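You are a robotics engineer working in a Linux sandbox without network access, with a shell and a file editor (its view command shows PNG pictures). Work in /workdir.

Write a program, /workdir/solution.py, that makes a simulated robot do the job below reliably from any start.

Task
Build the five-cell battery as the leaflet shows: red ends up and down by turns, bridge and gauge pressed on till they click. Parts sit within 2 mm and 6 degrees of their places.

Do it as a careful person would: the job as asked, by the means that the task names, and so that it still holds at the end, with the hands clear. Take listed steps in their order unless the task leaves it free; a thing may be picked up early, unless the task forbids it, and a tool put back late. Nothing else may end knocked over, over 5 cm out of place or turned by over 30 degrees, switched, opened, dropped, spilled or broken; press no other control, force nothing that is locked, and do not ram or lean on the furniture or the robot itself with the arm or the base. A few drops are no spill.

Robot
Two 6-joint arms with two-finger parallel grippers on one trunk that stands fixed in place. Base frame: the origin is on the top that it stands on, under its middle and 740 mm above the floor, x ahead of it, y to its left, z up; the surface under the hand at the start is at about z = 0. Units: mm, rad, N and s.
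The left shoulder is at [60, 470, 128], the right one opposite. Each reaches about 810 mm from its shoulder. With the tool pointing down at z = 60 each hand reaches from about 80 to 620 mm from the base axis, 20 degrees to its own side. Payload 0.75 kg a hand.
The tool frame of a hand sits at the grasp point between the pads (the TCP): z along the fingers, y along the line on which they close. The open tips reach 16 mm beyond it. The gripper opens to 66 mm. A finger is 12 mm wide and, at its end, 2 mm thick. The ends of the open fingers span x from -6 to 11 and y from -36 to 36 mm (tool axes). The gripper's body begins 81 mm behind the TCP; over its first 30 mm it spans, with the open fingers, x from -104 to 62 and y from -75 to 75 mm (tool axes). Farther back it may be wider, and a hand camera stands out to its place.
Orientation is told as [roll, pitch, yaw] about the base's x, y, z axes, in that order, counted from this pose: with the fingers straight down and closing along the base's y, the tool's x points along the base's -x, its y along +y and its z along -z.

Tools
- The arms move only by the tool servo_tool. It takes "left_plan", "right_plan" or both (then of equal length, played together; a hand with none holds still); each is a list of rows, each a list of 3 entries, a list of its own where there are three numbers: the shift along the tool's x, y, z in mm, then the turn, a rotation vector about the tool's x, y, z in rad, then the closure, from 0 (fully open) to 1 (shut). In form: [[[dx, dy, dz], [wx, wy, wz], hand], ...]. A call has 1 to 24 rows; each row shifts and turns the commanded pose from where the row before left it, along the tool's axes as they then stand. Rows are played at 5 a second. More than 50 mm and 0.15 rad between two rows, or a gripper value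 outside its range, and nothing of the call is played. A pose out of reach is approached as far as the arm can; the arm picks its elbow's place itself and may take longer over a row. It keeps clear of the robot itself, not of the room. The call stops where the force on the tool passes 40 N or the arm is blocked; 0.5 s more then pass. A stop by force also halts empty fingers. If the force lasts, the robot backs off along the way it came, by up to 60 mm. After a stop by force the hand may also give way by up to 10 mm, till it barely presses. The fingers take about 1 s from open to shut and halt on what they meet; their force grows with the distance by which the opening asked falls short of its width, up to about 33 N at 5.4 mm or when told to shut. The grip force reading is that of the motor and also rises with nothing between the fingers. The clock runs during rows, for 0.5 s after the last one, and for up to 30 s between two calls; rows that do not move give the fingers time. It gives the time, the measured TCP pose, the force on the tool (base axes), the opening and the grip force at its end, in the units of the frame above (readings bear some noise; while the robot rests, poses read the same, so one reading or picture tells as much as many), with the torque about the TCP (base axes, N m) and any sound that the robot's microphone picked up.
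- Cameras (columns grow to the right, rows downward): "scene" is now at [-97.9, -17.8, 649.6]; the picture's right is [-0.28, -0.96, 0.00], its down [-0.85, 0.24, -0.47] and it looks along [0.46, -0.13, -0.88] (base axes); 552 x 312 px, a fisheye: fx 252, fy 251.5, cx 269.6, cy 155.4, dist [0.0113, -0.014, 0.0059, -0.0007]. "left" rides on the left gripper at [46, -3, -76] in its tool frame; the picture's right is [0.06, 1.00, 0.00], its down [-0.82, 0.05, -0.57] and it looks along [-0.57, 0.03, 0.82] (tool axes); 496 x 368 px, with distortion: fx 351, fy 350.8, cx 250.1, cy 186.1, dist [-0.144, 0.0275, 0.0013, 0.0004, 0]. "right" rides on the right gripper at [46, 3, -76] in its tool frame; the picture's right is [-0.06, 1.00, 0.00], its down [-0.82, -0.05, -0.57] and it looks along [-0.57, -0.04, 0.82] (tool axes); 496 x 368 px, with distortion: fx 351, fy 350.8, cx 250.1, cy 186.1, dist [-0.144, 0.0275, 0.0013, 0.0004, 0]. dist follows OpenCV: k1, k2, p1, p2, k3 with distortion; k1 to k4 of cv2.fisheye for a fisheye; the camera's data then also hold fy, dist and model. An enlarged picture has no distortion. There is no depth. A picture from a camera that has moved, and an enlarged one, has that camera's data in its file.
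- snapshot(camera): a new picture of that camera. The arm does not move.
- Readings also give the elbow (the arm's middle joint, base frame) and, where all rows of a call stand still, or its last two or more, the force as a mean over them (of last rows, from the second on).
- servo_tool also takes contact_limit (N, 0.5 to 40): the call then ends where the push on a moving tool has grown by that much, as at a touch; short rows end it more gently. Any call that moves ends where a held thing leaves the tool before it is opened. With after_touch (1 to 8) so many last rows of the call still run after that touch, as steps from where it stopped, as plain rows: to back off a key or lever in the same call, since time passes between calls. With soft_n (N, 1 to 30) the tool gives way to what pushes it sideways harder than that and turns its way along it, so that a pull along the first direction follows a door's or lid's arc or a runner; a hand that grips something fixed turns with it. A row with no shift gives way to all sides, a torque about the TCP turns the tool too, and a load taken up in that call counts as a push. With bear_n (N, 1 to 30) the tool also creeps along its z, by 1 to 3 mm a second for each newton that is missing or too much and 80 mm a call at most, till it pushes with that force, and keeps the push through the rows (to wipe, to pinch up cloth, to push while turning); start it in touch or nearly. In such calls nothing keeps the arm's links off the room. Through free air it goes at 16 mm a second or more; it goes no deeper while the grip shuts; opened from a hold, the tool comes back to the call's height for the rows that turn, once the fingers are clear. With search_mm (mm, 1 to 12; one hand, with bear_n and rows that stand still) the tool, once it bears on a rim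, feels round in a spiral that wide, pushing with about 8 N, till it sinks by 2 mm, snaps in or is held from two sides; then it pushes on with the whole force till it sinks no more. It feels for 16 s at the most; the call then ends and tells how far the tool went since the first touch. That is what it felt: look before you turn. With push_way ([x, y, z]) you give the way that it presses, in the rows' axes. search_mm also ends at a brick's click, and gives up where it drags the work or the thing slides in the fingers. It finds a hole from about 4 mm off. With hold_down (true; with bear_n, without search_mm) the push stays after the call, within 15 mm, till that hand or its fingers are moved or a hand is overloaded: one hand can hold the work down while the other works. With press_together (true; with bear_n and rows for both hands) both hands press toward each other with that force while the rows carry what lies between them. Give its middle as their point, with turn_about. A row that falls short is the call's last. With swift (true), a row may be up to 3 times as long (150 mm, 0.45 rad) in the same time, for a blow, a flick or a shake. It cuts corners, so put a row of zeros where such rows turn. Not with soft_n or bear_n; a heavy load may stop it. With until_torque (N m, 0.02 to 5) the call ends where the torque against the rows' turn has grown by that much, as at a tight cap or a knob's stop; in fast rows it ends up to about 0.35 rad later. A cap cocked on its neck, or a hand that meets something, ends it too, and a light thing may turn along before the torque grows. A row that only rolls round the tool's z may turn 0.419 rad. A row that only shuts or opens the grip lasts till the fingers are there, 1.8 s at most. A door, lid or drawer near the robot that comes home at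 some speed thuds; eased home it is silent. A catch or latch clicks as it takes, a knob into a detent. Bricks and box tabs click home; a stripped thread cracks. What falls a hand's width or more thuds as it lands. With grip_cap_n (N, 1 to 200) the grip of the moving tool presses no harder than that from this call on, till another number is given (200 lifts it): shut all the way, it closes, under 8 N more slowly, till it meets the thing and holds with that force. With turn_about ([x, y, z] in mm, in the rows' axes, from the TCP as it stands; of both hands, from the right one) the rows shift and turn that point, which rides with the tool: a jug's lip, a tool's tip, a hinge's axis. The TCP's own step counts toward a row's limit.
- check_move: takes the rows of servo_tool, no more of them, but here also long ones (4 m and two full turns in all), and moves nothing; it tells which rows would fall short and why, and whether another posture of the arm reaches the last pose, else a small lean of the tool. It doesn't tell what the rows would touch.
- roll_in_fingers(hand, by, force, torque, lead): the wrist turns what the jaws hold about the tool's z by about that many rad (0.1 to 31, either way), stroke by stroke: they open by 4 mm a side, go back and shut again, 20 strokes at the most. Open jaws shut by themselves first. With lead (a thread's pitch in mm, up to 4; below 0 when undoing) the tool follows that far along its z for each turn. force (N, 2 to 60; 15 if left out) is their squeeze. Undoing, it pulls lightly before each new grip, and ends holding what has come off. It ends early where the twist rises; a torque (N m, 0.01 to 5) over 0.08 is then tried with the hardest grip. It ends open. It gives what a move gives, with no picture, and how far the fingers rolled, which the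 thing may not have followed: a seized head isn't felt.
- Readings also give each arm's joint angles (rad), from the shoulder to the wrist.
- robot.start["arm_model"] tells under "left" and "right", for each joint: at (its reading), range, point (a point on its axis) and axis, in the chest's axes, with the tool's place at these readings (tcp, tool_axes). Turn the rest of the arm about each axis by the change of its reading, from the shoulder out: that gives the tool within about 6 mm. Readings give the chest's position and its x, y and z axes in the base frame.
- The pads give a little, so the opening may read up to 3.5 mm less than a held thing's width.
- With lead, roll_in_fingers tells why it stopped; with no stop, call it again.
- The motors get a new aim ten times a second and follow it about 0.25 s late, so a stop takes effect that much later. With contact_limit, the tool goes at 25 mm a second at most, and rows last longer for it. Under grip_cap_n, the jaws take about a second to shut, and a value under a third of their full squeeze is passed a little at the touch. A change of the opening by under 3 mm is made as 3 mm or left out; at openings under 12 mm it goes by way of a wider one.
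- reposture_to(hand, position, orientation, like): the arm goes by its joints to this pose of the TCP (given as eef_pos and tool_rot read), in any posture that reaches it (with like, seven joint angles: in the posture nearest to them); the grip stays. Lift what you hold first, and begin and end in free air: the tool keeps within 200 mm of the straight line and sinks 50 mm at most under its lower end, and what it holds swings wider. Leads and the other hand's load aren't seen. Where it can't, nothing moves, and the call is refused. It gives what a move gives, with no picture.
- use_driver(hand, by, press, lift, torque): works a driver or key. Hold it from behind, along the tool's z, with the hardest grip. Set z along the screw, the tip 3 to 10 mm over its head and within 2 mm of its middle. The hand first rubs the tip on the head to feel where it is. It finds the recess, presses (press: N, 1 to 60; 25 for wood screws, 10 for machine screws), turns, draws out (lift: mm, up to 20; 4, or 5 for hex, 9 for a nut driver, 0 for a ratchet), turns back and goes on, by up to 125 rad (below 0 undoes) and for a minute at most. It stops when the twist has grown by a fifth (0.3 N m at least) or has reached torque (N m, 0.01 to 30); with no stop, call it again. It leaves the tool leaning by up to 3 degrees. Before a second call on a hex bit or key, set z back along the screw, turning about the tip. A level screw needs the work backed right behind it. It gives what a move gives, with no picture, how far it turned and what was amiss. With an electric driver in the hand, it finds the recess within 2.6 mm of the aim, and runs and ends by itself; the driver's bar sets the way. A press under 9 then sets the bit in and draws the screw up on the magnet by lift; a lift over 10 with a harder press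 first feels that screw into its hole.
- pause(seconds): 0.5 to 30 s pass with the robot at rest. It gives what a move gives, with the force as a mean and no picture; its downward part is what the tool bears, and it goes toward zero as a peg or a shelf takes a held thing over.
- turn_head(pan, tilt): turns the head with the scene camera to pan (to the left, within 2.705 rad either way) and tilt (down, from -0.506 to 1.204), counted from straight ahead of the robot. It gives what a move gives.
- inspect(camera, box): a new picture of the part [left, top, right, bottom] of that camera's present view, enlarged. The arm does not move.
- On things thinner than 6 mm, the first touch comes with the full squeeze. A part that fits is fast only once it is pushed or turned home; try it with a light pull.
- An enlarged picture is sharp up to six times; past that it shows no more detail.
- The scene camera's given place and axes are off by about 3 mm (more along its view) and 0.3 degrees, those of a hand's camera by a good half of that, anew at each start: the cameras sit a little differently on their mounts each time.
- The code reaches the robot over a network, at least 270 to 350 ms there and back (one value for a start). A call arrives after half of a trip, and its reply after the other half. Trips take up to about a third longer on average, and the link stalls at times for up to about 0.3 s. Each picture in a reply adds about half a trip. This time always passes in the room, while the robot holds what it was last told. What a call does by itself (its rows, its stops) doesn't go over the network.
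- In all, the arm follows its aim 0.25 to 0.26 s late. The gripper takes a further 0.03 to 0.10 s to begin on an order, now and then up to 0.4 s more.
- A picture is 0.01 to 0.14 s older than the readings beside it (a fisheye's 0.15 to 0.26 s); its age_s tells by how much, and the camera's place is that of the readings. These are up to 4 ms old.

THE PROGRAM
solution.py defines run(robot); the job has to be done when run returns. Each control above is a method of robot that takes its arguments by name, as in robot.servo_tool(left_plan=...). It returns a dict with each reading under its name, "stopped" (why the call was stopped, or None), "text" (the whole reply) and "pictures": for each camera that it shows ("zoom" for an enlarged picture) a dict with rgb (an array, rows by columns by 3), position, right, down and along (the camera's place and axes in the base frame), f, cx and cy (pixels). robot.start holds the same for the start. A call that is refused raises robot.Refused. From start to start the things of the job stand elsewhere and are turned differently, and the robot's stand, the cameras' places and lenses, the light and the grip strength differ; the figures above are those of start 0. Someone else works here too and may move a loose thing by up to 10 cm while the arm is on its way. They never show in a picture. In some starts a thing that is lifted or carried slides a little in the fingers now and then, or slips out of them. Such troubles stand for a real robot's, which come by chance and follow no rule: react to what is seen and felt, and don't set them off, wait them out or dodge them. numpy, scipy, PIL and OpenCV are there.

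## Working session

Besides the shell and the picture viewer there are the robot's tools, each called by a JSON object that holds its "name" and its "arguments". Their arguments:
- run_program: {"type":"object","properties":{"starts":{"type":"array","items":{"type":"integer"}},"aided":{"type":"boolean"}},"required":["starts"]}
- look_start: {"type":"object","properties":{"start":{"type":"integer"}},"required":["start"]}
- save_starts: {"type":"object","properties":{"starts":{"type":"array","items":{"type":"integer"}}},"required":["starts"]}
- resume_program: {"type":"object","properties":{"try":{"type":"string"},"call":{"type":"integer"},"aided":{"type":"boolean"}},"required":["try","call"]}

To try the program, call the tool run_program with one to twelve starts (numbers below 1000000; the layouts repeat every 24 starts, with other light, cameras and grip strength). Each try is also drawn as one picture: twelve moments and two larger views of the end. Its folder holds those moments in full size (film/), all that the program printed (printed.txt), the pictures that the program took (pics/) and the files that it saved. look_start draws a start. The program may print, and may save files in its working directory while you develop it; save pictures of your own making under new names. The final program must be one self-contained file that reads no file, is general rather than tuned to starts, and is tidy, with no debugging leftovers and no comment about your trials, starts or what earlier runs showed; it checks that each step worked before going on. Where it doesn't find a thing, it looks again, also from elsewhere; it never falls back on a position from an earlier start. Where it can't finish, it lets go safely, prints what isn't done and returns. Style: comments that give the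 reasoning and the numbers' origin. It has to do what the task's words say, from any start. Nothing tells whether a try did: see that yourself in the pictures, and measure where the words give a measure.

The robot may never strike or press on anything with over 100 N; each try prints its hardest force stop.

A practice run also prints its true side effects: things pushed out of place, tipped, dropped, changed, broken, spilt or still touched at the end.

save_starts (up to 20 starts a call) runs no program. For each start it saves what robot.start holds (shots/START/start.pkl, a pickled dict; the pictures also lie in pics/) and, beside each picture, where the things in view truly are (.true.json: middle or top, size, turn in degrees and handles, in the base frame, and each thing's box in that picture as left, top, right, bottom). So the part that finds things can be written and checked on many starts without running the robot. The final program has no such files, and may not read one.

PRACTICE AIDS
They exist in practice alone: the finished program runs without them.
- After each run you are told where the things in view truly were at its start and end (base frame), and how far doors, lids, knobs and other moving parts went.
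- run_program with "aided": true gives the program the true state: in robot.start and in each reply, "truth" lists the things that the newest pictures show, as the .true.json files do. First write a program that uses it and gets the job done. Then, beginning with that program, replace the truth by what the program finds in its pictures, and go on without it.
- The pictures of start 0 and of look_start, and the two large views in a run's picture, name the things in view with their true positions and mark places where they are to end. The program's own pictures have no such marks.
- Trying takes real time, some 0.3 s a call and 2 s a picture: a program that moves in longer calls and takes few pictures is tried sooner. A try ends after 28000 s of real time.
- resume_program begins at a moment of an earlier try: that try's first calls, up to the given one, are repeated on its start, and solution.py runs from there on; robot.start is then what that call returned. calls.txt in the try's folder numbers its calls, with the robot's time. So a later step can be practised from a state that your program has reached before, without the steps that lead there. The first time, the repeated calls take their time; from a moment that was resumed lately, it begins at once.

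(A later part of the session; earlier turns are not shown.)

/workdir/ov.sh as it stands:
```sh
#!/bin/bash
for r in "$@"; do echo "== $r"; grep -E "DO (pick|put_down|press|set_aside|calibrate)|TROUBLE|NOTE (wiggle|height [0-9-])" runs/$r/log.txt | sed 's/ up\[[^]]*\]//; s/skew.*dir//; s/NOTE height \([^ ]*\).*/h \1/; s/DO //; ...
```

```bash
cd /workdir && cat src/p8*.py dev/layer.py
```

```text
# ---------------------------------------------------------------- planning

Grip = namedtuple("Grip", "pose width")         # the tool's pose in the part's frame, and the part's width there
PAD = 2.5, 16                       # x of the fingers' middle and z of their tips, in the tool's frame
BACK_OFF = 45                       # from a grip to the pose from which it is looked at
STEEPEST = np.radians(57)           # a flatter tool has its camera on the table
REGRIP = 3                          # the cost of putting a part down on the way; a plain grip in the open costs 0.2


def grips(points, width, bite, angles, across=np.eye(4)):
    """Grips that close along the part's y (turned by `across`) at these points, with the tips `bite` beyond them.

    The angles, in degrees about the closing line, count from a hand that comes down the part's z.
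    """
    return [Grip(shift(*point) @ across @ turn(y=np.radians(angle)) @ DOWN @ turn(z=half) @ shift(-PAD[0], 0, bite - PAD[1]), width)
            for point, angle, half in product(points, angles, (0, np.pi))]


LENGTHWISE, EDGEWISE = turn(z=np.pi / 2), turn(x=np.pi / 2)
GRIPS = {
    # Only the top 6.5 mm of the card, its ends and a gap of 18 mm in its middle are free of chips.
    CARD: (grips([(0, 0, 14.5)], 1.6, 5, (0, 20, -20, 35, -35))
           + grips([(22, 0, 16.5)], 1.6, 3, (20,)) + grips([(-22, 0, 16.5)], 1.6, 3, (-20,))),
    # A tip that leans on a lying cell clears the table by 2 mm.
    CELL: (grips([(0, 0, 20)], 18, 4, (0, 15, 37, 45, 53, 90)) + grips([(0, 0, -20)], 18, 4, (180, 165, 143, 135, 127, 90))
           + grips([(0, 0, 0)], 18, 4, (90, 70, 110)) + grips([(0, 0, 27), (0, 0, -27)], 18, 4, (90,))),
    SPACER: grips([(x, 0, 0) for x in (0, -24, 24)], 28, 2.5, (0,)),
    BRIDGE: grips([(x, 0, 0) for x in (0, -24, 24)], 32, 4.5, (0,)),
    # The gauge's lowest 5.2 mm go into the socket.
    GAUGE: (grips([(0, 0, 3)], 17.8, 3.5, (0,)) + grips([(0, 0, 3)], 34, 3.5, (0,), LENGTHWISE)
            + grips([(0, 0, 3)], 17.8, 2, (20, 37)) + grips([(0, 0, 3)], 34, 2, (20, 37, 50), LENGTHWISE)
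            + grips([(0, 0, 0)], 17.8, 2.5, (20, 45, 90, 135, 160, 180))
            + grips([(0, 0, 0)], 34, 2.5, (20, 45, 70, 90, 110, 135, 160, 180), LENGTHWISE)
            + grips([(0, 0, 0)], 17.4, 2.5, (0, 25, -25, 45, -45), EDGEWISE))}
# The turns that leave a part as it was.
SYMMETRIES = {kind: np.array([turn(z=angle) for angle in circle(count)])
              for kind, count in ((CARD, 1), (CELL, 24), (SPACER, 2), (BRIDGE, 1), (GAUGE, 2))}
# The gauge is so small and light that the pads turn it square to them from this far off, in rad.
SKEWS = {GAUGE: (0, 0.2, -0.2, 0.4, -0.4)}


def hull_points():
    """Points on the hand, the side of the finger that each belongs to, and the radius that closes the gaps between them."""
    pieces = [(piece, side, 10 if k else 4) for side in (1, -1) for k, piece in enumerate(finger(side, 0))]
    pieces += [(piece, 0, 15) for piece in HAND]
    rows = np.array([(*point, side, (gap - 4) / 2) for piece, side, gap in pieces for point in studded(piece, gap)])
    return rows[:, :3], rows[:, 3:4] * (0, 0.5, 0), rows[:, 4]


HULL, HULL_SIDES, HULL_RADII = hull_points()


def room(points, radii, obstacles, enough):
    """The least gap between these balls and the obstacles, which are (kind, pose)."""
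    gap = enough
    for kind, pose in obstacles:
        own = (points - pose[:3, 3]) @ pose[:3, :3]
        near = (abs(own - kind.middle) - kind.half).max(1) - radii < gap
        if near.any():
            gap = min(gap, (kind.distance(own[near]) - radii[near]).min())
    return gap


def off_limits(tool, enough):
    """About how far the hand is from the zone round the arm's base which the robot keeps it out of, however shut it is."""
    return room(apply(tool, HULL + WIDE * HULL_SIDES), 0 * HULL_RADII, [(KEEP_OUT, np.eye(4))], enough)


def clearance(joints, opening, obstacles, enough, load=np.zeros((0, 3))):
    """The room round the elbow, the forearm, the hand and the points of its load.

    All is taken 2 mm higher than it is, since a fingertip that just clears a top is in no danger.
    """
    frames = links(joints)
    arm = [apply(frames[1], (0, 0, UPPER_ARM[2])), *np.linspace(frames[2][:3, 3], frames[4][:3, 3], 8)]
    points = np.vstack([arm, apply(frames[5], np.vstack([HULL + opening * HULL_SIDES, load]))])
    points[:, 2] += 2
    radii = np.r_[[48] * len(arm), HULL_RADII, np.zeros(len(load))]
    # The zone round the base is known to about 10 mm; within that, the robot itself is asked.
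    return min(room(points, radii, obstacles, enough), (points[:, 2] - radii).min(), off_limits(frames[5], enough) + 12)


def strain(tools):
    """What poses of the tool cost by themselves: by their lean, and by joints near their ends."""
    lean, slant = np.arccos(np.clip(-tools[..., 2, 2], -1, 1)), tools[..., 2, 1]
    joints = joints_for(np.array([tools, tools @ shift(z=-BACK_OFF), lifted(tools, 35)]))
    spare = spare_turn(joints)
    cost = 2 * lean ** 2 + 8 * slant ** 2 + np.exp(-abs(spare[0]) / 0.12).sum(-1) + 0.03 * joints[0, ..., 5] ** 2
    # The fingers have to close about level.
    return np.where((lean < STEEPEST) & (abs(slant) < 0.45) & (spare.min((0, -1)) > 0), cost, np.inf)


def tightness(tool, width, obstacles):
    """What it costs that the open hand comes near other things, at a grip and on its way there."""
    gap = min(clearance(joints_for(tool @ shift(z=-back)), width + 5, obstacles, 10) + back / 12 for back in (0, 12, 28, BACK_OFF))
    return np.inf if gap < -1.5 else 6 * (np.exp(-gap / 2.5) - np.exp(-4))


def free_spots(obstacles):
    """The x and y of the two freest spots in front of the robot."""
    spots = grid((140, 320), (-330, 0), 20, 9)
    merit = np.array([room(spot[None], np.zeros(1), obstacles, 90) for spot in spots])
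    merit -= 0.05 * np.linalg.norm(spots - (200, -200, 9), axis=1)
    best = spots[merit.argmax()]
    return best[:2], spots[np.argmax(merit - 1e3 * (np.linalg.norm(spots - best, axis=1) < 70)), :2]


def stopovers(kind, obstacles):
    """The poses in which a part can be put down there."""
    return [resting(kind, rest, x, y, yaw, 0) for x, y in free_spots(obstacles) for rest, odds in kind.rests if odds == 1
            for yaw in circle(1 if kind is CELL and abs(rest[2, 2]) > 0.5 else 12)]


def skewed(pose, angle):
    """The pose of a thing after it has turned on the spot."""
    return frame(turn(z=angle)[:3, :3] @ pose[:3, :3], pose[:3, 3])


Move = namedtuple("Move", "cost skew grip target final")


def best_move(kind, pose, goal, obstacles, reluctance, held=None):
    """The first move of the cheapest way for a part to its goal, maybe by stopovers, where it is gripped anew.

    `held` is the grip that the part is in already. With no goal, any stopover will do. The dear checks, of
    tightness and of the caller's `reluctance` to have the tool at a pose, are made only on ways that look best.
    """
    options, symmetries = GRIPS[kind] + [held] * bool(held), SYMMETRIES[kind]
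    skews = (0,) if held else SKEWS.get(kind, (0,))
    stops = stopovers(kind, obstacles) if goal is None or kind is not CARD else []      # the card would fall over
    places = np.array([skewed(pose, skew) for skew in skews] + stops + [goal] * (goal is not None))[:, None] @ symmetries
    tools = places[:, None] @ np.array([grip.pose for grip in options])[:, None]
    cost = strain(tools) + 0.1                          # by place, grip and symmetry
    unchecked, sources = np.ones(cost.shape, bool), len(skews)
    ends = np.arange(sources, len(places)) if goal is None else np.array([len(places) - 1])
    weight = np.where(np.isin(np.arange(len(places)), ends), 2, 1)       # the last placing has to be the surest
    cost *= weight[:, None, None]
    # A grip far from the middle lets a part swing.
    swing = np.array([0.03 * np.linalg.norm(apply(grip.pose, (PAD[0], 0, 12))[:2]) for grip in options])
    cost[:sources] += 8 * np.abs(skews)[:, None, None] + swing[:, None]
    if held:
        cost[0], cost[0, -1], unchecked[0] = np.inf, 0, False
    while True:
        least = cost.min(2)
        takes = least + np.where(np.arange(len(options)) < len(GRIPS[kind]), 0, np.inf)
        takes[0] = least[0]
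        carries = takes[:, None] + least[None] + REGRIP     # from, to, grip
        carries[:, :sources] = np.inf
        totals, before, _ = dijkstra(carries.min(2), indices=range(sources), return_predecessors=True, min_only=True)
        way = [ends[totals[ends].argmin()]]
        if np.isinf(totals[way[0]]):
            return Move(np.inf, 0, None, None, False)
        while way[0] >= sources:
            way.insert(0, before[way[0]])
        stances = [(place, grip, cost[place, grip].argmin())
                   for leg in zip(way, way[1:]) for grip in [carries[leg].argmin()] for place in leg]
        doubtful = [stance for stance in stances if unchecked[stance]]
        if not doubtful:
            (source, grip, symmetry), (place, _, turned) = stances[:2]
            grip = Grip(symmetries[symmetry] @ options[grip].pose, options[grip].width)
            return Move(totals[way[-1]], skews[source], grip, places[place, turned], len(way) == 2 and goal is not None)
        for stance in doubtful:
            extra = tightness(tools[stance], options[stance[1]].width, obstacles)
            cost[stance] += weight[stance[0]] * (extra + reluctance(tools[stance]) if np.isfinite(extra) else extra)
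            unchecked[stance] = False




# ================= development layer =================
import pickle, time, traceback, os, builtins
np.set_printoptions(precision=2, suppress=True, linewidth=200)
LOG = open("log.txt", "w"); SHOTS = []; T0 = time.time(); NOW = [0., 0, ""]
def log(*a):
    builtins.print(f"{NOW[0]:.0f}s c{NOW[1]}", *[f"{x:.2f}" if isinstance(x, float) else x for x in a], file=LOG, flush=True)
def print(*a):
    log("TROUBLE", *a); builtins.print(f"{NOW[0]:.0f}s", *a)
class Proxy:
    def __init__(s, robot): s.r = robot; s.start = robot.start; s.Refused = robot.Refused
    def __getattr__(s, name):
        def call(**k):
            r = getattr(s.r, name)(**k); NOW[1] += 1; NOW[0] = r.get("time") or NOW[0]
            extra = [l for l in r["text"].split("\n") if not l.startswith(("time", "left_", "right_", "chest", "head", "right joints", "taken", "left joints", "stops so far")) and "of its own" not in l]
            if extra and name != "check_move": log("TEXT", name, extra)
            return r
        return call
_rated = rated_fit; LAST = []
def rated_fit(picture, bodies, start, doubt, widest):
    m, fit = _rated(picture, bodies, start, doubt, widest); LAST.append((m, fit)); return m, fit
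_measure = Sight.measure; PNG = {}
def measure(self, picture, camera, thing, *a, **k):
    del LAST[:]
    bodies = self.bodies(camera, [thing] + self.known(thing)); prior, J = self.between(camera, thing); S = J @ self.doubt @ J.T
    v = _measure(self, picture, camera, thing, *a, **k)
    m, fit = max(LAST, key=first) if LAST else (0, None)
    cam = "hand" if camera is self.hand else "head"
    d = twist(inv(prior) @ fit.pose) if fit else np.zeros(6)
    log(f"  #{len(SHOTS)} {cam} {thing.kind.name} {v} m{m:.2f} q{fit.quality if fit else 0:.2f} n{len(LAST)} moved", d[:3].round(1), np.degrees(d[3:]).round(1), "sig", np.sqrt(np.diag(S))[:3].round(1))
    if PNG.get("of") is not picture: PNG.update(of=picture, png=cv2.imencode(".jpg", picture.rgb, [cv2.IMWRITE_JPEG_QUALITY, 97, cv2.IMWRITE_JPEG_SAMPLING_FACTOR, cv2.IMWRITE_JPEG_SAMPLING_FACTOR_444])[1])
    SHOTS.append(dict(call=NOW[1], cam=cam, bodies=[(k.name, p) for k, p in bodies], fit=fit.pose if fit else None, S=S, v=v, m=m,
                      png=PNG["png"], f=picture.f, centre=picture.centre, hidden=picture.hidden, pitch=picture.pitch, white=self.white[camera], phase=NOW[2], pose=camera.pose, tool=self.tool.pose, opening=self.arm.opening))
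    return v
Sight.measure = measure
def describe(x):
    if isinstance(x, Node): return x.kind.name + (f"@{x.pose[:3, 3].round()} up{x.pose[:3, 2].round(2)}" if x.found else "")
    if isinstance(x, Step): return x.name
    if isinstance(x, Move): return f"cost {x.cost:.1f} skew {x.skew} w{x.grip.width} at {apply(x.grip.pose, (2.5, 0, 16)).round()} dir {x.grip.pose[:3, 2].round(2)}"
    if isinstance(x, Kind): return x.name
    if isinstance(x, np.ndarray) and x.shape == (4, 4): return f"@{x[:3, 3].round()} up{x[:3, 2].round(2)}"
    return ""
def traced(cls, name, show=None):
    f = getattr(cls, name)
    def g(self, *a, **k):
        NOW[2] = name
        log("DO", name, *map(describe, a))
        return f(self, *a, **k)
    setattr(cls, name, g)
for name in TRACED: traced(Job, name)
_follow = Arm.follow
def follow(self, rows, *a, **k):
    try: _follow(self, rows, *a, **k)
    finally:
        e = tool_pose(self.joints)[:3, 3] - tool_pose(rows[-1])[:3, 3]
        log(f"    follow n{len(rows)} at", tool_pose(self.joints)[:3, 3].round(), "err", e.round(1), "dq", ((self.joints - rows[-1]) * 1e3).round().astype(int), "F", self.force, "w", self.opening)
Arm.follow = follow
_take = Arm.take
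def take(self, reply): _take(self, reply); self.force = reply["right_wrist_force"]
Arm.take = take
Job.note = lambda self, *a: log("NOTE", *a)
class Saver(pickle.Pickler):
    def persistent_id(s, o):
        if isinstance(o, Proxy): return "robot"
        if isinstance(o, Kind): return ("kind", KINDS.index(o))
        if isinstance(o, type) and o.__name__ in ("Job", "Arm", "Sight", "Node", "Tool"): return ("class", o.__name__)
class Loader(pickle.Unpickler):
    def persistent_load(s, p): return s.robot if p == "robot" else KINDS[p[1]] if p[0] == "kind" else globals()[p[1]]
def save_state(job, tag):
    Saver(open(f"state_{tag}.pkl", "wb")).dump((NOW[1], job)); log("STATE", tag, "after call", NOW[1])
def load_state(robot, path):
    l = Loader(open(path, "rb")); l.robot = robot; NOW[1], job = l.load(); return job
_carry = Job.carry_out
def carry_out(self, stage):
    k = [i for i, s in enumerate(STEPS) if s is stage][0]
    save_state(self, f"c{NOW[1]}")
    if k == STOP_AT: raise SystemExit
    log("offsets deg", np.degrees(self.tool.offsets), "mount", twist(inv(self.sight.mount) @ self.sight.hand.local)[:3])
    return _carry(self, stage)
Job.carry_out = carry_out
_withdraw = Job.withdraw
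def withdraw(self): save_state(self, f"c{NOW[1]}"); return _withdraw(self)
Job.withdraw = withdraw
PATIENCE = min(PATIENCE, DEV_PATIENCE)
_run = run
def run(robot):
    robot = Proxy(robot)
    try:
        if RESUME: EXPERIMENT(load_state(robot, RESUME))
        else: _run(robot)
    except SystemExit: pass
    except Exception: log(traceback.format_exc()); builtins.print(traceback.format_exc()[-300:])
    log("END real", time.time() - T0, "cpu", time.process_time())
    pickle.dump(SHOTS, open("shots.pkl", "wb"))
```

{"name": "run_program", "arguments": {"starts": [24,25,26,27,28,29,32,36]}}

```text
start 24: the program ran to its end; ended at 650 s after 401 calls; force stops 0; side effects: none; picture: runs/026_start24/film.png
truly, at the start (base frame, mm): cell holder middle [273.0, -145.0, 39.0], turned -166.0 degrees; green protection card middle [220.0, -411.0, 25.0], turned -75.0 degrees; purple lithium cell middle [262.0, 10.0, 39.0], turned -90.0 degrees; purple lithium cell middle [262.0, 60.0, 39.0], turned -90.0 degrees; purple lithium cell middle [318.0, -15.0, 39.0], turned -90.0 degrees; purple lithium cell middle [318.0, 35.0, 39.0], turned -90.0 degrees; purple lithium cell middle [157.0, -45.0, 9.0], turned -171.0 degrees; orange cell spacer middle [290.0, -433.0, 11.0], turned -75.0 degrees; orange contact bridge middle [361.0, -400.0, 18.0], turned 88.0 degrees; charge gauge module middle [212.0, -490.0, 13.0], turned -4.0 degrees; pack parts board middle [295.0, -432.0, 10.0], turned -75.0 degrees; blue workshop t-shirt middle [328.0, 307.0, 44.0], its own corners (two of the hem, then the upper outer ends) [[422.0, 316.0, 4.0], [318.0, 288.0, 2.0], [409.0, 436.0, 12.0], [397.0, 248.0, 1.0]], the middle of its top edge [218.0, 340.0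, 4.0], 12% lying open; battery leaflet middle [542.0, -226.0, 133.0], turned -89.0 degrees; lamp test box middle [485.0, 735.0, 48.0], turned -90.0 degrees; yellow test lead middle [305.0, 739.0, 3.0]; blue test lead middle [230.0, 739.0, 3.0]
truly, at the end (base frame, mm): cell holder middle [273.0, -145.0, 39.0], turned -166.0 degrees; green protection card middle [267.0, -123.0, 25.0], turned -166.0 degrees; orange cell spacer middle [274.0, -153.0, 53.0], turned 14.0 degrees; orange contact bridge middle [274.0, -153.0, 83.0], turned -166.0 degrees; charge gauge module middle [274.0, -153.0, 94.0], turned 14.0 degrees; pack parts board middle [293.0, -432.0, 10.0], turned -75.0 degrees; blue workshop t-shirt middle [328.0, 307.0, 44.0], its own corners (two of the hem, then the upper outer ends) [[422.0, 316.0, 4.0], [318.0, 288.0, 2.0], [409.0, 436.0, 12.0], [397.0, 248.0, 1.0]], the middle of its top edge [218.0, 340.0, 4.0], 12% lying open; lamp test box middle [485.0, 735.0, 48.0], turned -90.0 degrees; yellow test lead middle [305.0, 739.0, 3.0]; battery leaflet middle [542.0, -226.0, 133.0], turned -89.0 degrees; blue test lead middle [230.0, 739.0, 3.0]; yellow banana plug middle [325.0, 840.0, 6.0], turned -1.0 degrees; yellow banana plug middle [285.0, 840.0, 6.0], turned -2.0 degrees
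375s A setback: the fingers missed the cell.
650s The battery is built; bridge and gauge have clicked.

start 25: the program ran to its end; ended at 686 s after 429 calls; force stops 0; side effects: none; picture: runs/026_start25/film.png
truly, at the start (base frame, mm): cell holder middle [312.0, -156.0, 39.0], turned -4.0 degrees; green protection card middle [224.0, -364.0, 25.0], turned -80.0 degrees; purple lithium cell middle [135.0, 74.0, 9.0], turned -22.0 degrees; purple lithium cell middle [276.0, 66.0, 39.0], turned -98.0 degrees; purple lithium cell middle [321.0, -16.0, 39.0], turned -98.0 degrees; purple lithium cell middle [328.0, 34.0, 39.0], turned -98.0 degrees; purple lithium cell middle [232.0, -107.0, 9.0], turned 110.0 degrees; orange cell spacer middle [292.0, -392.0, 11.0], turned -80.0 degrees; orange contact bridge middle [354.0, -381.0, 18.0], turned -80.0 degrees; charge gauge module middle [210.0, -424.0, 13.0], turned -5.0 degrees; cell rack board middle [297.0, 13.0, 11.0], turned -98.0 degrees; blue workshop t-shirt middle [328.0, 307.0, 44.0], its own corners (two of the hem, then the upper outer ends) [[422.0, 316.0, 4.0], [318.0, 288.0, 2.0], [409.0, 436.0, 12.0], [397.0, 248.0, 1.0]], the middle of its top edge [218.0, 340.0, 4.0], 12% lying open; battery leaflet middle [549.0, -256.0, 133.0], turned -93.0 degrees; pack parts board middle [297.0, -391.0, 10.0], turned -80.0 degrees
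truly, at the end (base frame, mm): cell holder middle [314.0, -155.0, 39.0], turned -4.0 degrees; green protection card middle [312.0, -177.0, 25.0], turned -4.0 degrees; purple lithium cell middle [338.0, -148.0, 39.0], turned 169.0 degrees; purple lithium cell middle [314.0, -146.0, 39.0], turned -101.0 degrees; purple lithium cell middle [291.0, -145.0, 39.0], turned -149.0 degrees; orange contact bridge middle [314.0, -147.0, 83.0], turned -4.0 degrees; charge gauge module middle [314.0, -147.0, 94.0], turned -4.0 degrees; blue workshop t-shirt middle [328.0, 307.0, 44.0], its own corners (two of the hem, then the upper outer ends) [[422.0, 316.0, 4.0], [318.0, 288.0, 2.0], [409.0, 436.0, 12.0], [397.0, 248.0, 1.0]], the middle of its top edge [218.0, 340.0, 4.0], 12% lying open; pack parts board middle [294.0, -392.0, 10.0], turned -79.0 degrees; battery leaflet middle [549.0, -256.0, 133.0], turned -93.0 degrees; yellow test lead middle [305.0, 739.0, 3.0]; lamp test box middle [485.0, 735.0, 48.0], turned -90.0 degrees; blue test lead middle [230.0, 739.0, 3.0]
52s A setback: the holder is not where it was.
360s A setback: the cell is not where it was.
686s The battery is built; bridge and gauge have clicked.

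start 26: the program ran to its end; ended at 917 s after 557 calls; force stops 0; side effects: none; picture: runs/026_start26/film.png
truly, at the start (base frame, mm): cell holder middle [316.0, -192.0, 39.0], turned 171.0 degrees; green protection card middle [233.0, -365.0, 25.0], turned -90.0 degrees; purple lithium cell middle [139.0, 2.0, 9.0], turned 5.0 degrees; purple lithium cell middle [267.0, 65.0, 39.0], turned -94.0 degrees; purple lithium cell middle [320.0, -51.0, 15.0], turned 59.0 degrees; purple lithium cell middle [321.0, 36.0, 39.0], turned -94.0 degrees; purple lithium cell middle [263.0, -60.0, 15.0], turned 87.0 degrees; orange cell spacer middle [295.0, -405.0, 11.0], turned -90.0 degrees; orange contact bridge middle [389.0, -360.0, 17.0], turned -78.0 degrees; charge gauge module middle [193.0, -497.0, 9.0], turned -100.0 degrees; pack parts board middle [300.0, -405.0, 10.0], turned -90.0 degrees; blue workshop t-shirt middle [328.0, 307.0, 44.0], its own corners (two of the hem, then the upper outer ends) [[422.0, 316.0, 4.0], [318.0, 288.0, 2.0], [409.0, 436.0, 12.0], [397.0, 248.0, 1.0]], the middle of its top edge [218.0, 340.0, 4.0], 12% lying open; lamp test box middle [485.0, 735.0, 48.0], turned -90.0 degrees; yellow test lead middle [305.0, 739.0, 3.0]; blue test lead middle [230.0, 739.0, 3.0]; battery leaflet middle [553.0, -82.0, 133.0], turned -91.0 degrees
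truly, at the end (base frame, mm): cell holder middle [320.0, -192.0, 39.0], turned 171.0 degrees; green protection card middle [323.0, -170.0, 25.0], turned 171.0 degrees; orange cell spacer middle [319.0, -200.0, 53.0], turned 171.0 degrees; orange contact bridge middle [318.0, -200.0, 83.0], turned 171.0 degrees; charge gauge module middle [318.0, -200.0, 94.0], turned -9.0 degrees; pack parts board middle [298.0, -405.0, 10.0], turned -90.0 degrees; blue workshop t-shirt middle [328.0, 307.0, 44.0], its own corners (two of the hem, then the upper outer ends) [[422.0, 316.0, 4.0], [318.0, 288.0, 2.0], [409.0, 436.0, 12.0], [397.0, 248.0, 1.0]], the middle of its top edge [218.0, 340.0, 4.0], 12% lying open; lamp test box middle [485.0, 735.0, 48.0], turned -90.0 degrees; yellow test lead middle [305.0, 739.0, 3.0]; blue test lead middle [230.0, 739.0, 3.0]
331s A setback: there is no free way for the hand.
709s A setback: the gauge is not where it was.
735s A setback: the gauge is not where it was.
783s A setback: the gauge has shifted too far in the fingers.
917s The battery is built; bridge and gauge have clicked.

start 27: the program ran to its end; ended at 761 s after 524 calls; force stops 0; side effects: none; picture: runs/026_start27/film.png
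truly, at the start (base frame, mm): cell holder middle [330.0, -205.0, 39.0], turned -116.0 degrees; green protection card middle [233.0, -365.0, 25.0], turned -90.0 degrees; purple lithium cell middle [231.0, 5.0, 15.0], turned 16.0 degrees; purple lithium cell middle [264.0, 58.0, 39.0], turned -88.0 degrees; purple lithium cell middle [287.0, -65.0, 15.0], turned 118.0 degrees; purple lithium cell middle [321.0, 34.0, 39.0], turned -88.0 degrees; purple lithium cell middle [234.0, -65.0, 15.0], turned 165.0 degrees; orange cell spacer middle [295.0, -405.0, 11.0], turned -90.0 degrees; orange contact bridge middle [358.0, -405.0, 18.0], turned -90.0 degrees; charge gauge module middle [221.0, -499.0, 15.0], turned 41.0 degrees; cell rack board middle [294.0, 9.0, 11.0], turned -88.0 degrees; battery leaflet middle [512.0, -137.0, 133.0], turned -89.0 degrees; pack parts board middle [300.0, -405.0, 10.0], turned -90.0 degrees; blue workshop t-shirt middle [328.0, 307.0, 44.0], its own corners (two of the hem, then the upper outer ends) [[422.0, 316.0, 4.0], [318.0, 288.0, 2.0], [409.0, 436.0, 12.0], [397.0, 248.0, 1.0]], the middle of its top edge [218.0, 340.0, 4.0], 12% lying open
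truly, at the end (base frame, mm): cell holder middle [332.0, -203.0, 39.0], turned -116.0 degrees; green protection card middle [312.0, -193.0, 25.0], turned -116.0 degrees; purple lithium cell middle [329.0, -228.0, 39.0], turned -100.0 degrees; purple lithium cell middle [339.0, -206.0, 39.0], turned 154.0 degrees; purple lithium cell middle [350.0, -185.0, 39.0], turned -84.0 degrees; orange cell spacer middle [340.0, -207.0, 53.0], turned -116.0 degrees; orange contact bridge middle [339.0, -207.0, 83.0], turned -116.0 degrees; charge gauge module middle [339.0, -207.0, 94.0], turned 64.0 degrees; blue workshop t-shirt middle [328.0, 307.0, 44.0], its own corners (two of the hem, then the upper outer ends) [[422.0, 316.0, 4.0], [318.0, 288.0, 2.0], [409.0, 436.0, 12.0], [397.0, 248.0, 1.0]], the middle of its top edge [218.0, 340.0, 4.0], 12% lying open; pack parts board middle [298.0, -405.0, 10.0], turned -90.0 degrees; yellow test lead middle [305.0, 739.0, 3.0]; lamp test box middle [485.0, 735.0, 48.0], turned -90.0 degrees; blue test lead middle [230.0, 739.0, 3.0]; battery leaflet middle [512.0, -137.0, 133.0], turned -89.0 degrees
761s The battery is built; bridge and gauge have clicked.

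start 28: the program ran to its end; ended at 684 s after 402 calls; force stops 0; side effects: none; picture: runs/026_start28/film.png
truly, at the start (base frame, mm): cell holder middle [341.0, -180.0, 39.0], turned 104.0 degrees; green protection card middle [233.0, -365.0, 25.0], turned -90.0 degrees; purple lithium cell middle [142.0, 32.0, 9.0], turned -33.0 degrees; purple lithium cell middle [266.0, 58.0, 39.0], turned -85.0 degrees; purple lithium cell middle [329.0, -11.0, 39.0], turned -85.0 degrees; purple lithium cell middle [324.0, 39.0, 39.0], turned -85.0 degrees; purple lithium cell middle [244.0, -71.0, 15.0], turned 3.0 degrees; orange cell spacer middle [295.0, -405.0, 11.0], turned -90.0 degrees; orange contact bridge middle [356.0, -426.0, 18.0], turned 98.0 degrees; charge gauge module middle [210.0, -489.0, 14.0], turned -173.0 degrees; pack parts board middle [300.0, -405.0, 10.0], turned -90.0 degrees; blue workshop t-shirt middle [328.0, 307.0, 44.0], its own corners (two of the hem, then the upper outer ends) [[422.0, 316.0, 4.0], [318.0, 288.0, 2.0], [409.0, 436.0, 12.0], [397.0, 248.0, 1.0]], the middle of its top edge [218.0, 340.0, 4.0], 12% lying open; lamp test box middle [485.0, 735.0, 48.0], turned -90.0 degrees; yellow test lead middle [305.0, 739.0, 3.0]; blue test lead middle [230.0, 739.0, 3.0]; battery leaflet middle [546.0, -118.0, 133.0], turned -82.0 degrees
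truly, at the end (base frame, mm): cell holder middle [344.0, -181.0, 39.0], turned 104.0 degrees; green protection card middle [366.0, -175.0, 25.0], turned 104.0 degrees; purple lithium cell middle [349.0, -230.0, 39.0], turned -40.0 degrees; orange cell spacer middle [337.0, -183.0, 53.0], turned -75.0 degrees; orange contact bridge middle [337.0, -183.0, 83.0], turned 104.0 degrees; charge gauge module middle [337.0, -183.0, 94.0], turned -76.0 degrees; pack parts board middle [299.0, -405.0, 10.0], turned -90.0 degrees; blue workshop t-shirt middle [328.0, 307.0, 44.0], its own corners (two of the hem, then the upper outer ends) [[422.0, 316.0, 4.0], [318.0, 288.0, 2.0], [409.0, 436.0, 12.0], [397.0, 248.0, 1.0]], the middle of its top edge [218.0, 340.0, 4.0], 12% lying open; lamp test box middle [485.0, 735.0, 48.0], turned -90.0 degrees; yellow test lead middle [305.0, 739.0, 3.0]; blue test lead middle [230.0, 739.0, 3.0]
684s The battery is built; bridge and gauge have clicked.

start 29: the program ran to its end; ended at 795 s after 449 calls; force stops 0; side effects: none; picture: runs/026_start29/film.png
truly, at the start (base frame, mm): cell holder middle [335.0, -146.0, 39.0], turned -8.0 degrees; green protection card middle [233.0, -365.0, 25.0], turned -90.0 degrees; purple lithium cell middle [231.0, 6.0, 15.0], turned 170.0 degrees; purple lithium cell middle [262.0, 60.0, 39.0], turned -90.0 degrees; purple lithium cell middle [336.0, -55.0, 15.0], turned 163.0 degrees; purple lithium cell middle [318.0, 35.0, 39.0], turned -90.0 degrees; purple lithium cell middle [262.0, -40.0, 39.0], turned -90.0 degrees; orange cell spacer middle [295.0, -405.0, 11.0], turned -90.0 degrees; orange contact bridge middle [358.0, -405.0, 18.0], turned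 -90.0 degrees; charge gauge module middle [195.0, -458.0, 9.0], turned -97.0 degrees; cell rack board middle [290.0, 10.0, 11.0], turned -90.0 degrees; pack parts board middle [300.0, -405.0, 10.0], turned -90.0 degrees; blue workshop t-shirt middle [328.0, 307.0, 44.0], its own corners (two of the hem, then the upper outer ends) [[422.0, 316.0, 4.0], [318.0, 288.0, 2.0], [409.0, 436.0, 12.0], [397.0, 248.0, 1.0]], the middle of its top edge [218.0, 340.0, 4.0], 12% lying open; battery leaflet middle [546.0, -289.0, 133.0], turned -91.0 degrees
truly, at the end (base frame, mm): cell holder middle [336.0, -144.0, 39.0], turned -8.0 degrees; green protection card middle [333.0, -167.0, 25.0], turned -8.0 degrees; purple lithium cell middle [361.0, -140.0, 39.0], turned -173.0 degrees; purple lithium cell middle [336.0, -137.0, 39.0], turned -64.0 degrees; purple lithium cell middle [313.0, -134.0, 39.0], turned -157.0 degrees; orange cell spacer middle [337.0, -137.0, 53.0], turned 172.0 degrees; orange contact bridge middle [337.0, -136.0, 83.0], turned -8.0 degrees; charge gauge module middle [337.0, -136.0, 94.0], turned 172.0 degrees; blue workshop t-shirt middle [328.0, 307.0, 44.0], its own corners (two of the hem, then the upper outer ends) [[422.0, 316.0, 4.0], [318.0, 288.0, 2.0], [409.0, 436.0, 12.0], [397.0, 248.0, 1.0]], the middle of its top edge [218.0, 340.0, 4.0], 12% lying open; pack parts board middle [297.0, -405.0, 10.0], turned -90.0 degrees; battery leaflet middle [546.0, -289.0, 133.0], turned -91.0 degrees; yellow test lead middle [305.0, 739.0, 3.0]; lamp test box middle [485.0, 735.0, 48.0], turned -90.0 degrees; blue test lead middle [230.0, 739.0, 3.0]
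677s A setback: the gauge is not where it was.
795s The battery is built; bridge and gauge have clicked.

start 32: the program ran to its end; ended at 567 s after 387 calls; force stops 0; side effects: none; picture: runs/026_start32/film.png
truly, at the start (base frame, mm): cell holder middle [306.0, -229.0, 39.0], turned -178.0 degrees; green protection card middle [218.0, -429.0, 25.0], turned -90.0 degrees; purple lithium cell middle [261.0, -37.0, 39.0], turned -94.0 degrees; purple lithium cell middle [264.0, 13.0, 39.0], turned -94.0 degrees; purple lithium cell middle [315.0, -66.0, 39.0], turned -94.0 degrees; purple lithium cell middle [318.0, -16.0, 39.0], turned -94.0 degrees; purple lithium cell middle [286.0, -113.0, 15.0], turned 174.0 degrees; orange cell spacer middle [280.0, -468.0, 11.0], turned -90.0 degrees; orange contact bridge middle [337.0, -413.0, 18.0], turned 89.0 degrees; charge gauge module middle [221.0, -519.0, 15.0], turned -90.0 degrees; blue workshop t-shirt middle [328.0, 258.0, 44.0], its own corners (two of the hem, then the upper outer ends) [[422.0, 266.0, 4.0], [318.0, 238.0, 2.0], [408.0, 386.0, 12.0], [397.0, 198.0, 1.0]], the middle of its top edge [217.0, 290.0, 4.0], 12% lying open; lamp test box middle [485.0, 685.0, 48.0], turned -90.0 degrees; pack parts board middle [285.0, -468.0, 10.0], turned -90.0 degrees; yellow test lead middle [305.0, 689.0, 3.0]; blue test lead middle [230.0, 689.0, 3.0]; yellow banana plug middle [325.0, 790.0, 6.0], turned -1.0 degrees
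truly, at the end (base frame, mm): cell holder middle [314.0, -238.0, 39.0], turned -172.0 degrees; green protection card middle [311.0, -215.0, 25.0], turned -172.0 degrees; purple lithium cell middle [315.0, -245.0, 39.0], turned -101.0 degrees; purple lithium cell middle [292.0, -249.0, 39.0], turned -161.0 degrees; purple lithium cell middle [363.0, -239.0, 39.0], turned -145.0 degrees; purple lithium cell middle [339.0, -242.0, 39.0], turned -146.0 degrees; orange cell spacer middle [316.0, -246.0, 53.0], turned 8.0 degrees; orange contact bridge middle [315.0, -246.0, 83.0], turned -172.0 degrees; charge gauge module middle [315.0, -246.0, 94.0], turned 8.0 degrees; pack parts board middle [288.0, -467.0, 10.0], turned -90.0 degrees; blue workshop t-shirt middle [328.0, 258.0, 44.0], its own corners (two of the hem, then the upper outer ends) [[422.0, 266.0, 4.0], [318.0, 238.0, 2.0], [408.0, 386.0, 12.0], [397.0, 198.0, 1.0]], the middle of its top edge [217.0, 290.0, 4.0], 12% lying open; lamp test box middle [485.0, 685.0, 48.0], turned -90.0 degrees; yellow test lead middle [305.0, 689.0, 3.0]; blue test lead middle [230.0, 689.0, 3.0]; yellow banana plug middle [325.0, 790.0, 6.0], turned -1.0 degrees; yellow banana plug middle [285.0, 790.0, 6.0], turned -2.0 degrees
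567s The battery is built; bridge and gauge have clicked.

start 36: the program ran to its end; ended at 860 s after 627 calls; force stops 0; side effects: none; picture: runs/026_start36/film.png
truly, at the start (base frame, mm): cell holder middle [281.0, -184.0, 39.0], turned 172.0 degrees; green protection card middle [233.0, -365.0, 25.0], turned -90.0 degrees; purple lithium cell middle [192.0, 5.0, 9.0], turned -51.0 degrees; purple lithium cell middle [262.0, 60.0, 39.0], turned -90.0 degrees; purple lithium cell middle [291.0, -67.0, 15.0], turned 88.0 degrees; purple lithium cell middle [318.0, 35.0, 39.0], turned -90.0 degrees; purple lithium cell middle [229.0, -63.0, 15.0], turned 27.0 degrees; orange cell spacer middle [295.0, -405.0, 11.0], turned -90.0 degrees; orange contact bridge middle [394.0, -329.0, 16.0], turned -99.0 degrees; charge gauge module middle [213.0, -521.0, 9.0], turned -35.0 degrees; blue workshop t-shirt middle [328.0, 308.0, 44.0], its own corners (two of the hem, then the upper outer ends) [[422.0, 316.0, 4.0], [318.0, 288.0, 2.0], [408.0, 436.0, 12.0], [397.0, 248.0, 1.0]], the middle of its top edge [217.0, 340.0, 4.0], 12% lying open; lamp test box middle [485.0, 735.0, 48.0], turned -90.0 degrees; pack parts board middle [300.0, -405.0, 10.0], turned -90.0 degrees; yellow test lead middle [305.0, 739.0, 3.0]; blue test lead middle [230.0, 739.0, 3.0]; battery leaflet middle [553.0, -210.0, 133.0], turned -88.0 degrees
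truly, at the end (base frame, mm): cell holder middle [284.0, -183.0, 39.0], turned 171.0 degrees; orange cell spacer middle [283.0, -191.0, 53.0], turned 171.0 degrees; orange contact bridge middle [283.0, -191.0, 83.0], turned 171.0 degrees; charge gauge module middle [283.0, -191.0, 94.0], turned -9.0 degrees; blue workshop t-shirt middle [328.0, 308.0, 44.0], its own corners (two of the hem, then the upper outer ends) [[422.0, 316.0, 4.0], [318.0, 288.0, 2.0], [408.0, 436.0, 12.0], [397.0, 248.0, 1.0]], the middle of its top edge [217.0, 340.0, 4.0], 12% lying open; pack parts board middle [298.0, -405.0, 10.0], turned -90.0 degrees; lamp test box middle [485.0, 735.0, 48.0], turned -90.0 degrees; yellow test lead middle [305.0, 739.0, 3.0]; blue test lead middle [230.0, 739.0, 3.0]; battery leaflet middle [553.0, -210.0, 133.0], turned -88.0 degrees; yellow banana plug middle [325.0, 840.0, 6.0], turned -1.0 degrees; yellow banana plug middle [285.0, 840.0, 6.0], turned -2.0 degrees; blue banana plug middle [250.0, 840.0, 6.0], turned -176.0 degrees
860s The battery is built; bridge and gauge have clicked.
```

```bash
cd /workdir && cp -r src bak/src_c && ./ov.sh 026_start24 026_start25 026_start26 026_start27 026_start28 026_start29 026_start32 026_start36; grep -l leant runs/026*/log.txt; grep -c " False " runs/026*/log.txt; tail -qn1 runs/026*/log.txt
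```

```text
== 026_start24
1s calibrate;52s pick card@[ 219. -409. 25.] cost 3.5 [ 0. 0. -1.];107s h 0.62;112s pick cell@[313. -13. 38.] cost 3.4 [ 0. 0. -1.];165s h 0.27;170s pick cell@[256. 12. 38.] cost 3.3 [-0. -0. -1.];228s h -0.91;232s pick cell@[150. -42. 10.] cost 9.9 [-0. -0.8 -0.6];284s h 0.74;289s pick cell@[311. 38. 38.] cost 3.6 [-0. -0. 1.];350s h 0.46;355s pick cell@[255. 63. 38.] cost 3.7 [-0. -0. 1.];375s TROUBLE : the fingers missed the cell.;385s pick cell@[255. 61. 39.] cost 4.6 [-0.18 -0.18 0.97];448s h 0.10;453s pick spacer@[ 279. -430. 11.] cost 5.1 [ 0. 0. -1.];518s h 0.30;523s pick bridge@[ 350. -397. 13.] cost 4.4 [ 0. 0. -1.];571s h 0.65;582s pick gauge@[ 201. -488. 12.] cost 5.7 [ 0.34 -0. -0.94];636s h 1.31;650s TROUBLE The battery is built; bridge and gauge have clicked.;
== 026_start25
4s calibrate;52s TROUBLE : the holder is not where it was.;64s calibrate;91s pick card@[ 229. -360. 25.] cost 3.5 [ 0. 0. -1.];136s h 3.87;141s pick cell@[ 236. -103. 10.] cost 8.1 [-0. -0.6 -0.8];193s h 0.23;198s pick cell@[326. -11. 38.] cost 3.3 [ 0. 0. -1.];247s h 0.19;252s pick cell@[139. 79. 10.] cost 11.8 [-0. -1. -0.];271s put_down @[ 140. -130. 9.];295s pick cell@[ 140. -129. 9.] cost 8.1 [-0. -0.6 -0.8];348s h 0.72;354s pick cell@[335. 40. 38.] cost 3.9 [-0. 0. 1.];360s TROUBLE : the cell is not where it was.;377s pick cell@[334. 40. 38.] cost 4.6 [-0. -0.26 0.97];435s h 1.67;440s pick cell@[282. 72. 39.] cost 4.7 [-0.07 -0.25 0.97];493s h 0.93;498s pick spacer@[ 297. -387. 11.] cost 5.1 [-0. 0. -1.];563s h 0.88;568s pick bridge@[ 358. -374. 13.] cost 4.3 [ 0. 0. -1.];607s h 0.46;620s pick gauge@[ 215. -421. 13.] cost 5.6 [ 0.34 -0. -0.94];669s h 2.41;686s TROUBLE The battery is built; bridge and gauge have clicked.;
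== 026_start26
1s calibrate;54s pick card@[ 231. -359. 26.] cost 3.5 [ 0. 0. -1.];110s h 1.30;114s pick cell@[264. -57. 16.] cost 11.5 [ 0.21 -0.77 -0.6 ];w;186s h -0.12;190s pick cell@[324. -49. 15.] cost 11.7 [-0. -1. -0.];221s put_down @[ 140. -130. 9.];243s pick cell@[ 141. -130. 9.] cost 7.7 [-0. -0.6 -0.8];w;306s h -0.67;310s pick cell@[143. 3. 9.] cost 11.9 [-0.26 -0.97 -0. ];331s put_down @[ 140. -210. 9.];331s TROUBLE : there is no free way for the hand.;344s put_down @[ 140. -210. 9.];376s pick cell@[ 143. -206. 9.] cost 7.9 [-0.16 -0.58 -0.8 ];w;437s h -0.89;442s pick cell@[325. 39. 38.] cost 3.9 [-0. -0. 1.];500s h 1.42;505s pick cell@[271. 68. 38.] cost 4.6 [-0.25 -0.07 0.97];553s h 1.05;558s pick spacer@[ 296. -404. 11.] cost 4.8 [-0. 0. -1.];612s h 0.32;617s pick bridge@[ 390. -359. 13.] cost 4.0 [ 0. 0. -1.];657s h 1.71;668s pick gauge@[ 196. -495. 10.] cost 14.9 [-0. -0.94 0.34];688s put_down @[ 140. -210. 9.];709s TROUBLE : the gauge is not where it was.;723s pick gauge@[ 137. -210. 10.] cost 11.9 [-0. -0.77 -0.64];735s TROUBLE : the gauge is not where it was.;751s pick gauge@[ 91. -289. 10.] cost 13.3 [-0. -0.77 -0.64];783s TROUBLE : the gauge has shifted too far in the fingers.;797s put_down @[ 140. -210. 9.];818s pick gauge@[ 143. -210. 9.] cost 12.5 [-0. -0.6 -0.8];834s put_down @[ 140. -210. 8.];859s pick gauge@[ 141. -210. 8.] cost 6.0 [-0. -0. -1.];w;903s h 1.45;917s TROUBLE The battery is built; bridge and gauge have clicked.;
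== 026_start27
4s calibrate;67s pick card@[ 235. -361. 26.] cost 3.4 [ 0. 0. -1.];120s h 0.91;126s pick cell@[236. -64. 15.] cost 8.0 [-0.16 -0.58 -0.8 ];221s h 0.05;226s pick cell@[289. -65. 15.] cost 11.3 [-0.16 -0.58 -0.8 ];312s h -0.71;317s pick cell@[233. 5. 16.] cost 12.2 [-0. -1. -0.];346s put_down @[ 200. -190. 9.];376s pick cell@[ 201. -191. 9.] cost 7.8 [-0. -0.6 -0.8];424s h -0.52;430s pick cell@[323. 34. 38.] cost 3.6 [0. 0. 1.];489s h 0.33;494s pick cell@[266. 57. 38.] cost 3.6 [0. 0. 1.];547s h 0.35;553s pick spacer@[ 292. -404. 15.] cost 4.0 [-0. 0. -1.];611s h 0.54;616s pick bridge@[ 358. -405. 13.] cost 4.2 [ 0. 0. -1.];660s h 0.84;675s pick gauge@[ 221. -499. 14.] cost 5.7 [-0.34 0. -0.94];726s h 3.93;733s press the gauge;761s TROUBLE The battery is built; bridge and gauge have clicked.;
== 026_start28
1s calibrate;54s pick card@[ 237. -362. 26.] cost 3.5 [ 0. 0. -1.];106s h 1.01;111s pick cell@[331. -8. 38.] cost 3.4 [ 0. 0. -1.];160s h 0.99;165s pick cell@[247. -70. 15.] cost 11.4 [-0.21 -0.77 -0.6 ];w;231s h 0.94;236s pick cell@[144. 35. 10.] cost 11.6 [-0. -1. -0.];259s put_down @[ 160. -150. 9.];283s pick cell@[ 160. -147. 9.] cost 7.8 [-0. -0.6 -0.8];343s h -0.08;348s pick cell@[269. 61. 38.] cost 3.8 [0. 0. 1.];414s h 1.22;419s pick cell@[328. 42. 38.] cost 4.1 [0. 0. 1.];488s h 1.21;493s pick spacer@[ 301. -404. 11.] cost 5.0 [ 0. 0. -1.];543s h 1.25;548s pick bridge@[ 363. -425. 13.] cost 4.6 [ 0. 0. -1.];594s h 0.66;606s pick gauge@[ 216. -488. 14.] cost 5.6 [-0.34 0. -0.94];w;663s h 0.32;684s TROUBLE The battery is built; bridge and gauge have clicked.;
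== 026_start29
4s calibrate;60s pick card@[ 231. -361. 26.] cost 3.5 [ 0. 0. -1.];115s h -0.73;120s pick cell@[259. -40. 38.] cost 3.4 [-0. 0. -1.];178s h 0.78;183s pick cell@[334. -56. 16.] cost 12.0 [ 0.26 -0.97 -0. ];208s put_down @[ 160. -210. 9.];234s pick cell@[ 161. -208. 9.] cost 7.9 [ 0.16 -0.58 -0.8 ];297s h -0.70;302s pick cell@[229. 6. 15.] cost 12.8 [ 0.5 -0.87 -0. ];326s put_down @[ 140. -130. 9.];349s pick cell@[ 140. -128. 9.] cost 7.8 [ 0.3 -0.52 -0.8 ];w;407s h -0.26;412s pick cell@[316. 34. 38.] cost 3.7 [0. 0. 1.];474s h 1.03;479s pick cell@[260. 59. 38.] cost 3.7 [-0. -0. 1.];539s h -0.56;544s pick spacer@[ 294. -406. 11.] cost 5.0 [ 0. 0. -1.];598s h -0.35;603s pick bridge@[ 356. -405. 13.] cost 4.4 [ 0. 0. -1.];654s h 0.56;666s pick gauge@[ 194. -458. 9.] cost 14.9 [-0. -0.94 0.34];677s TROUBLE : the gauge is not where it was.;686s pick gauge@[ 181. -517. 9.] cost 14.9 [-0. -0.94 0.34];706s put_down @[ 140. -130. 9.];726s pick gauge@[ 140. -131. 9.] cost 10.4 [-0. -0.6 -0.8];774s h 0.45;795s TROUBLE The battery is built; bridge and gauge have clicked.;
== 026_start32
1s calibrate;49s pick card@[ 217. -423. 26.] cost 6.2 [ 0.34 0. -0.94];98s h 0.38;103s pick cell@[312. -62. 38.] cost 3.3 [-0. 0. -1.];156s h -0.37;160s pick cell@[257. -34. 38.] cost 3.3 [-0. -0. -1.];203s h -0.90;208s pick cell@[ 281. -110. 18.] cost 8.5 [-0. -0.8 -0.6];259s h -0.07;264s pick cell@[316. -14. 38.] cost 3.4 [ 0. -0. 1.];323s h 0.65;327s pick cell@[262. 14. 38.] cost 3.4 [-0. -0. 1.];382s h -0.17;386s pick spacer@[ 276. -468. 11.] cost 5.2 [-0. 0. -1.];453s h 0.53;458s pick bridge@[ 333. -413. 13.] cost 4.5 [ 0. 0. -1.];493s h 0.60;502s pick gauge@[ 217. -519. 15.] cost 4.8 [-0. -0. -1.];w;w;552s h 2.68;567s TROUBLE The battery is built; bridge and gauge have clicked.;
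== 026_start36
1s calibrate;51s pick card@[ 234. -360. 26.] cost 3.5 [ 0. 0. -1.];95s h 1.24;100s pick cell@[290. -65. 16.] cost 11.6 [-0. -1. -0.];142s put_down @[140. -90. 9.];165s pick cell@[143. -92. 9.] cost 7.8 [-0. -0.6 -0.8];242s h -0.65;247s pick cell@[228. -62. 15.] cost 11.5 [-0. -1. -0.];284s put_down @[140. -90. 9.];310s pick cell@[140. -88. 9.] cost 7.7 [-0. -0.6 -0.8];365s h -0.88;370s pick cell@[189. 6. 10.] cost 11.7 [-0. -1. -0.];394s put_down @[140. -90. 9.];422s pick cell@[143. -91. 9.] cost 7.6 [-0. -0.6 -0.8];479s h -0.10;484s pick cell@[316. 37. 38.] cost 3.7 [0. 0. 1.];537s h 1.12;542s pick cell@[260. 62. 38.] cost 3.7 [0. 0. 1.];604s h 0.83;608s pick spacer@[ 294. -401. 12.] cost 4.8 [-0. 0. -1.];669s h 0.07;674s pick bridge@[ 392. -327. 11.] cost 4.4 [ 0. 0. -1.];714s h 1.00;723s pick gauge@[ 212. -518. 10.] cost 14.3 [-0. -1. -0.];743s put_down @[140. -90. 9.];763s pick gauge@[143. -90. 9.] cost 10.3 [-0. -0.6 -0.8];778s put_down @[140. -90. 8.];802s pick gauge@[141. -90. 8.] cost 4.8 [-0. -0. -1.];843s h 1.09;860s TROUBLE The battery is built; bridge and gauge have clicked.;
runs/026_start24/log.txt:0
runs/026_start25/log.txt:2
runs/026_start26/log.txt:3
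runs/026_start27/log.txt:0
runs/026_start28/log.txt:0
runs/026_start29/log.txt:1
runs/026_start32/log.txt:0
runs/026_start36/log.txt:0
650s c401 END real 759.30 cpu 67.27
686s c429 END real 835.82 cpu 91.63
917s c557 END real 1068.25 cpu 149.81
761s c524 END real 877.12 cpu 93.11
684s c402 END real 808.23 cpu 105.68
795s c449 END real 905.97 cpu 116.07
567s c387 END real 653.36 cpu 61.23
860s c627 END real 966.37 cpu 119.43
```

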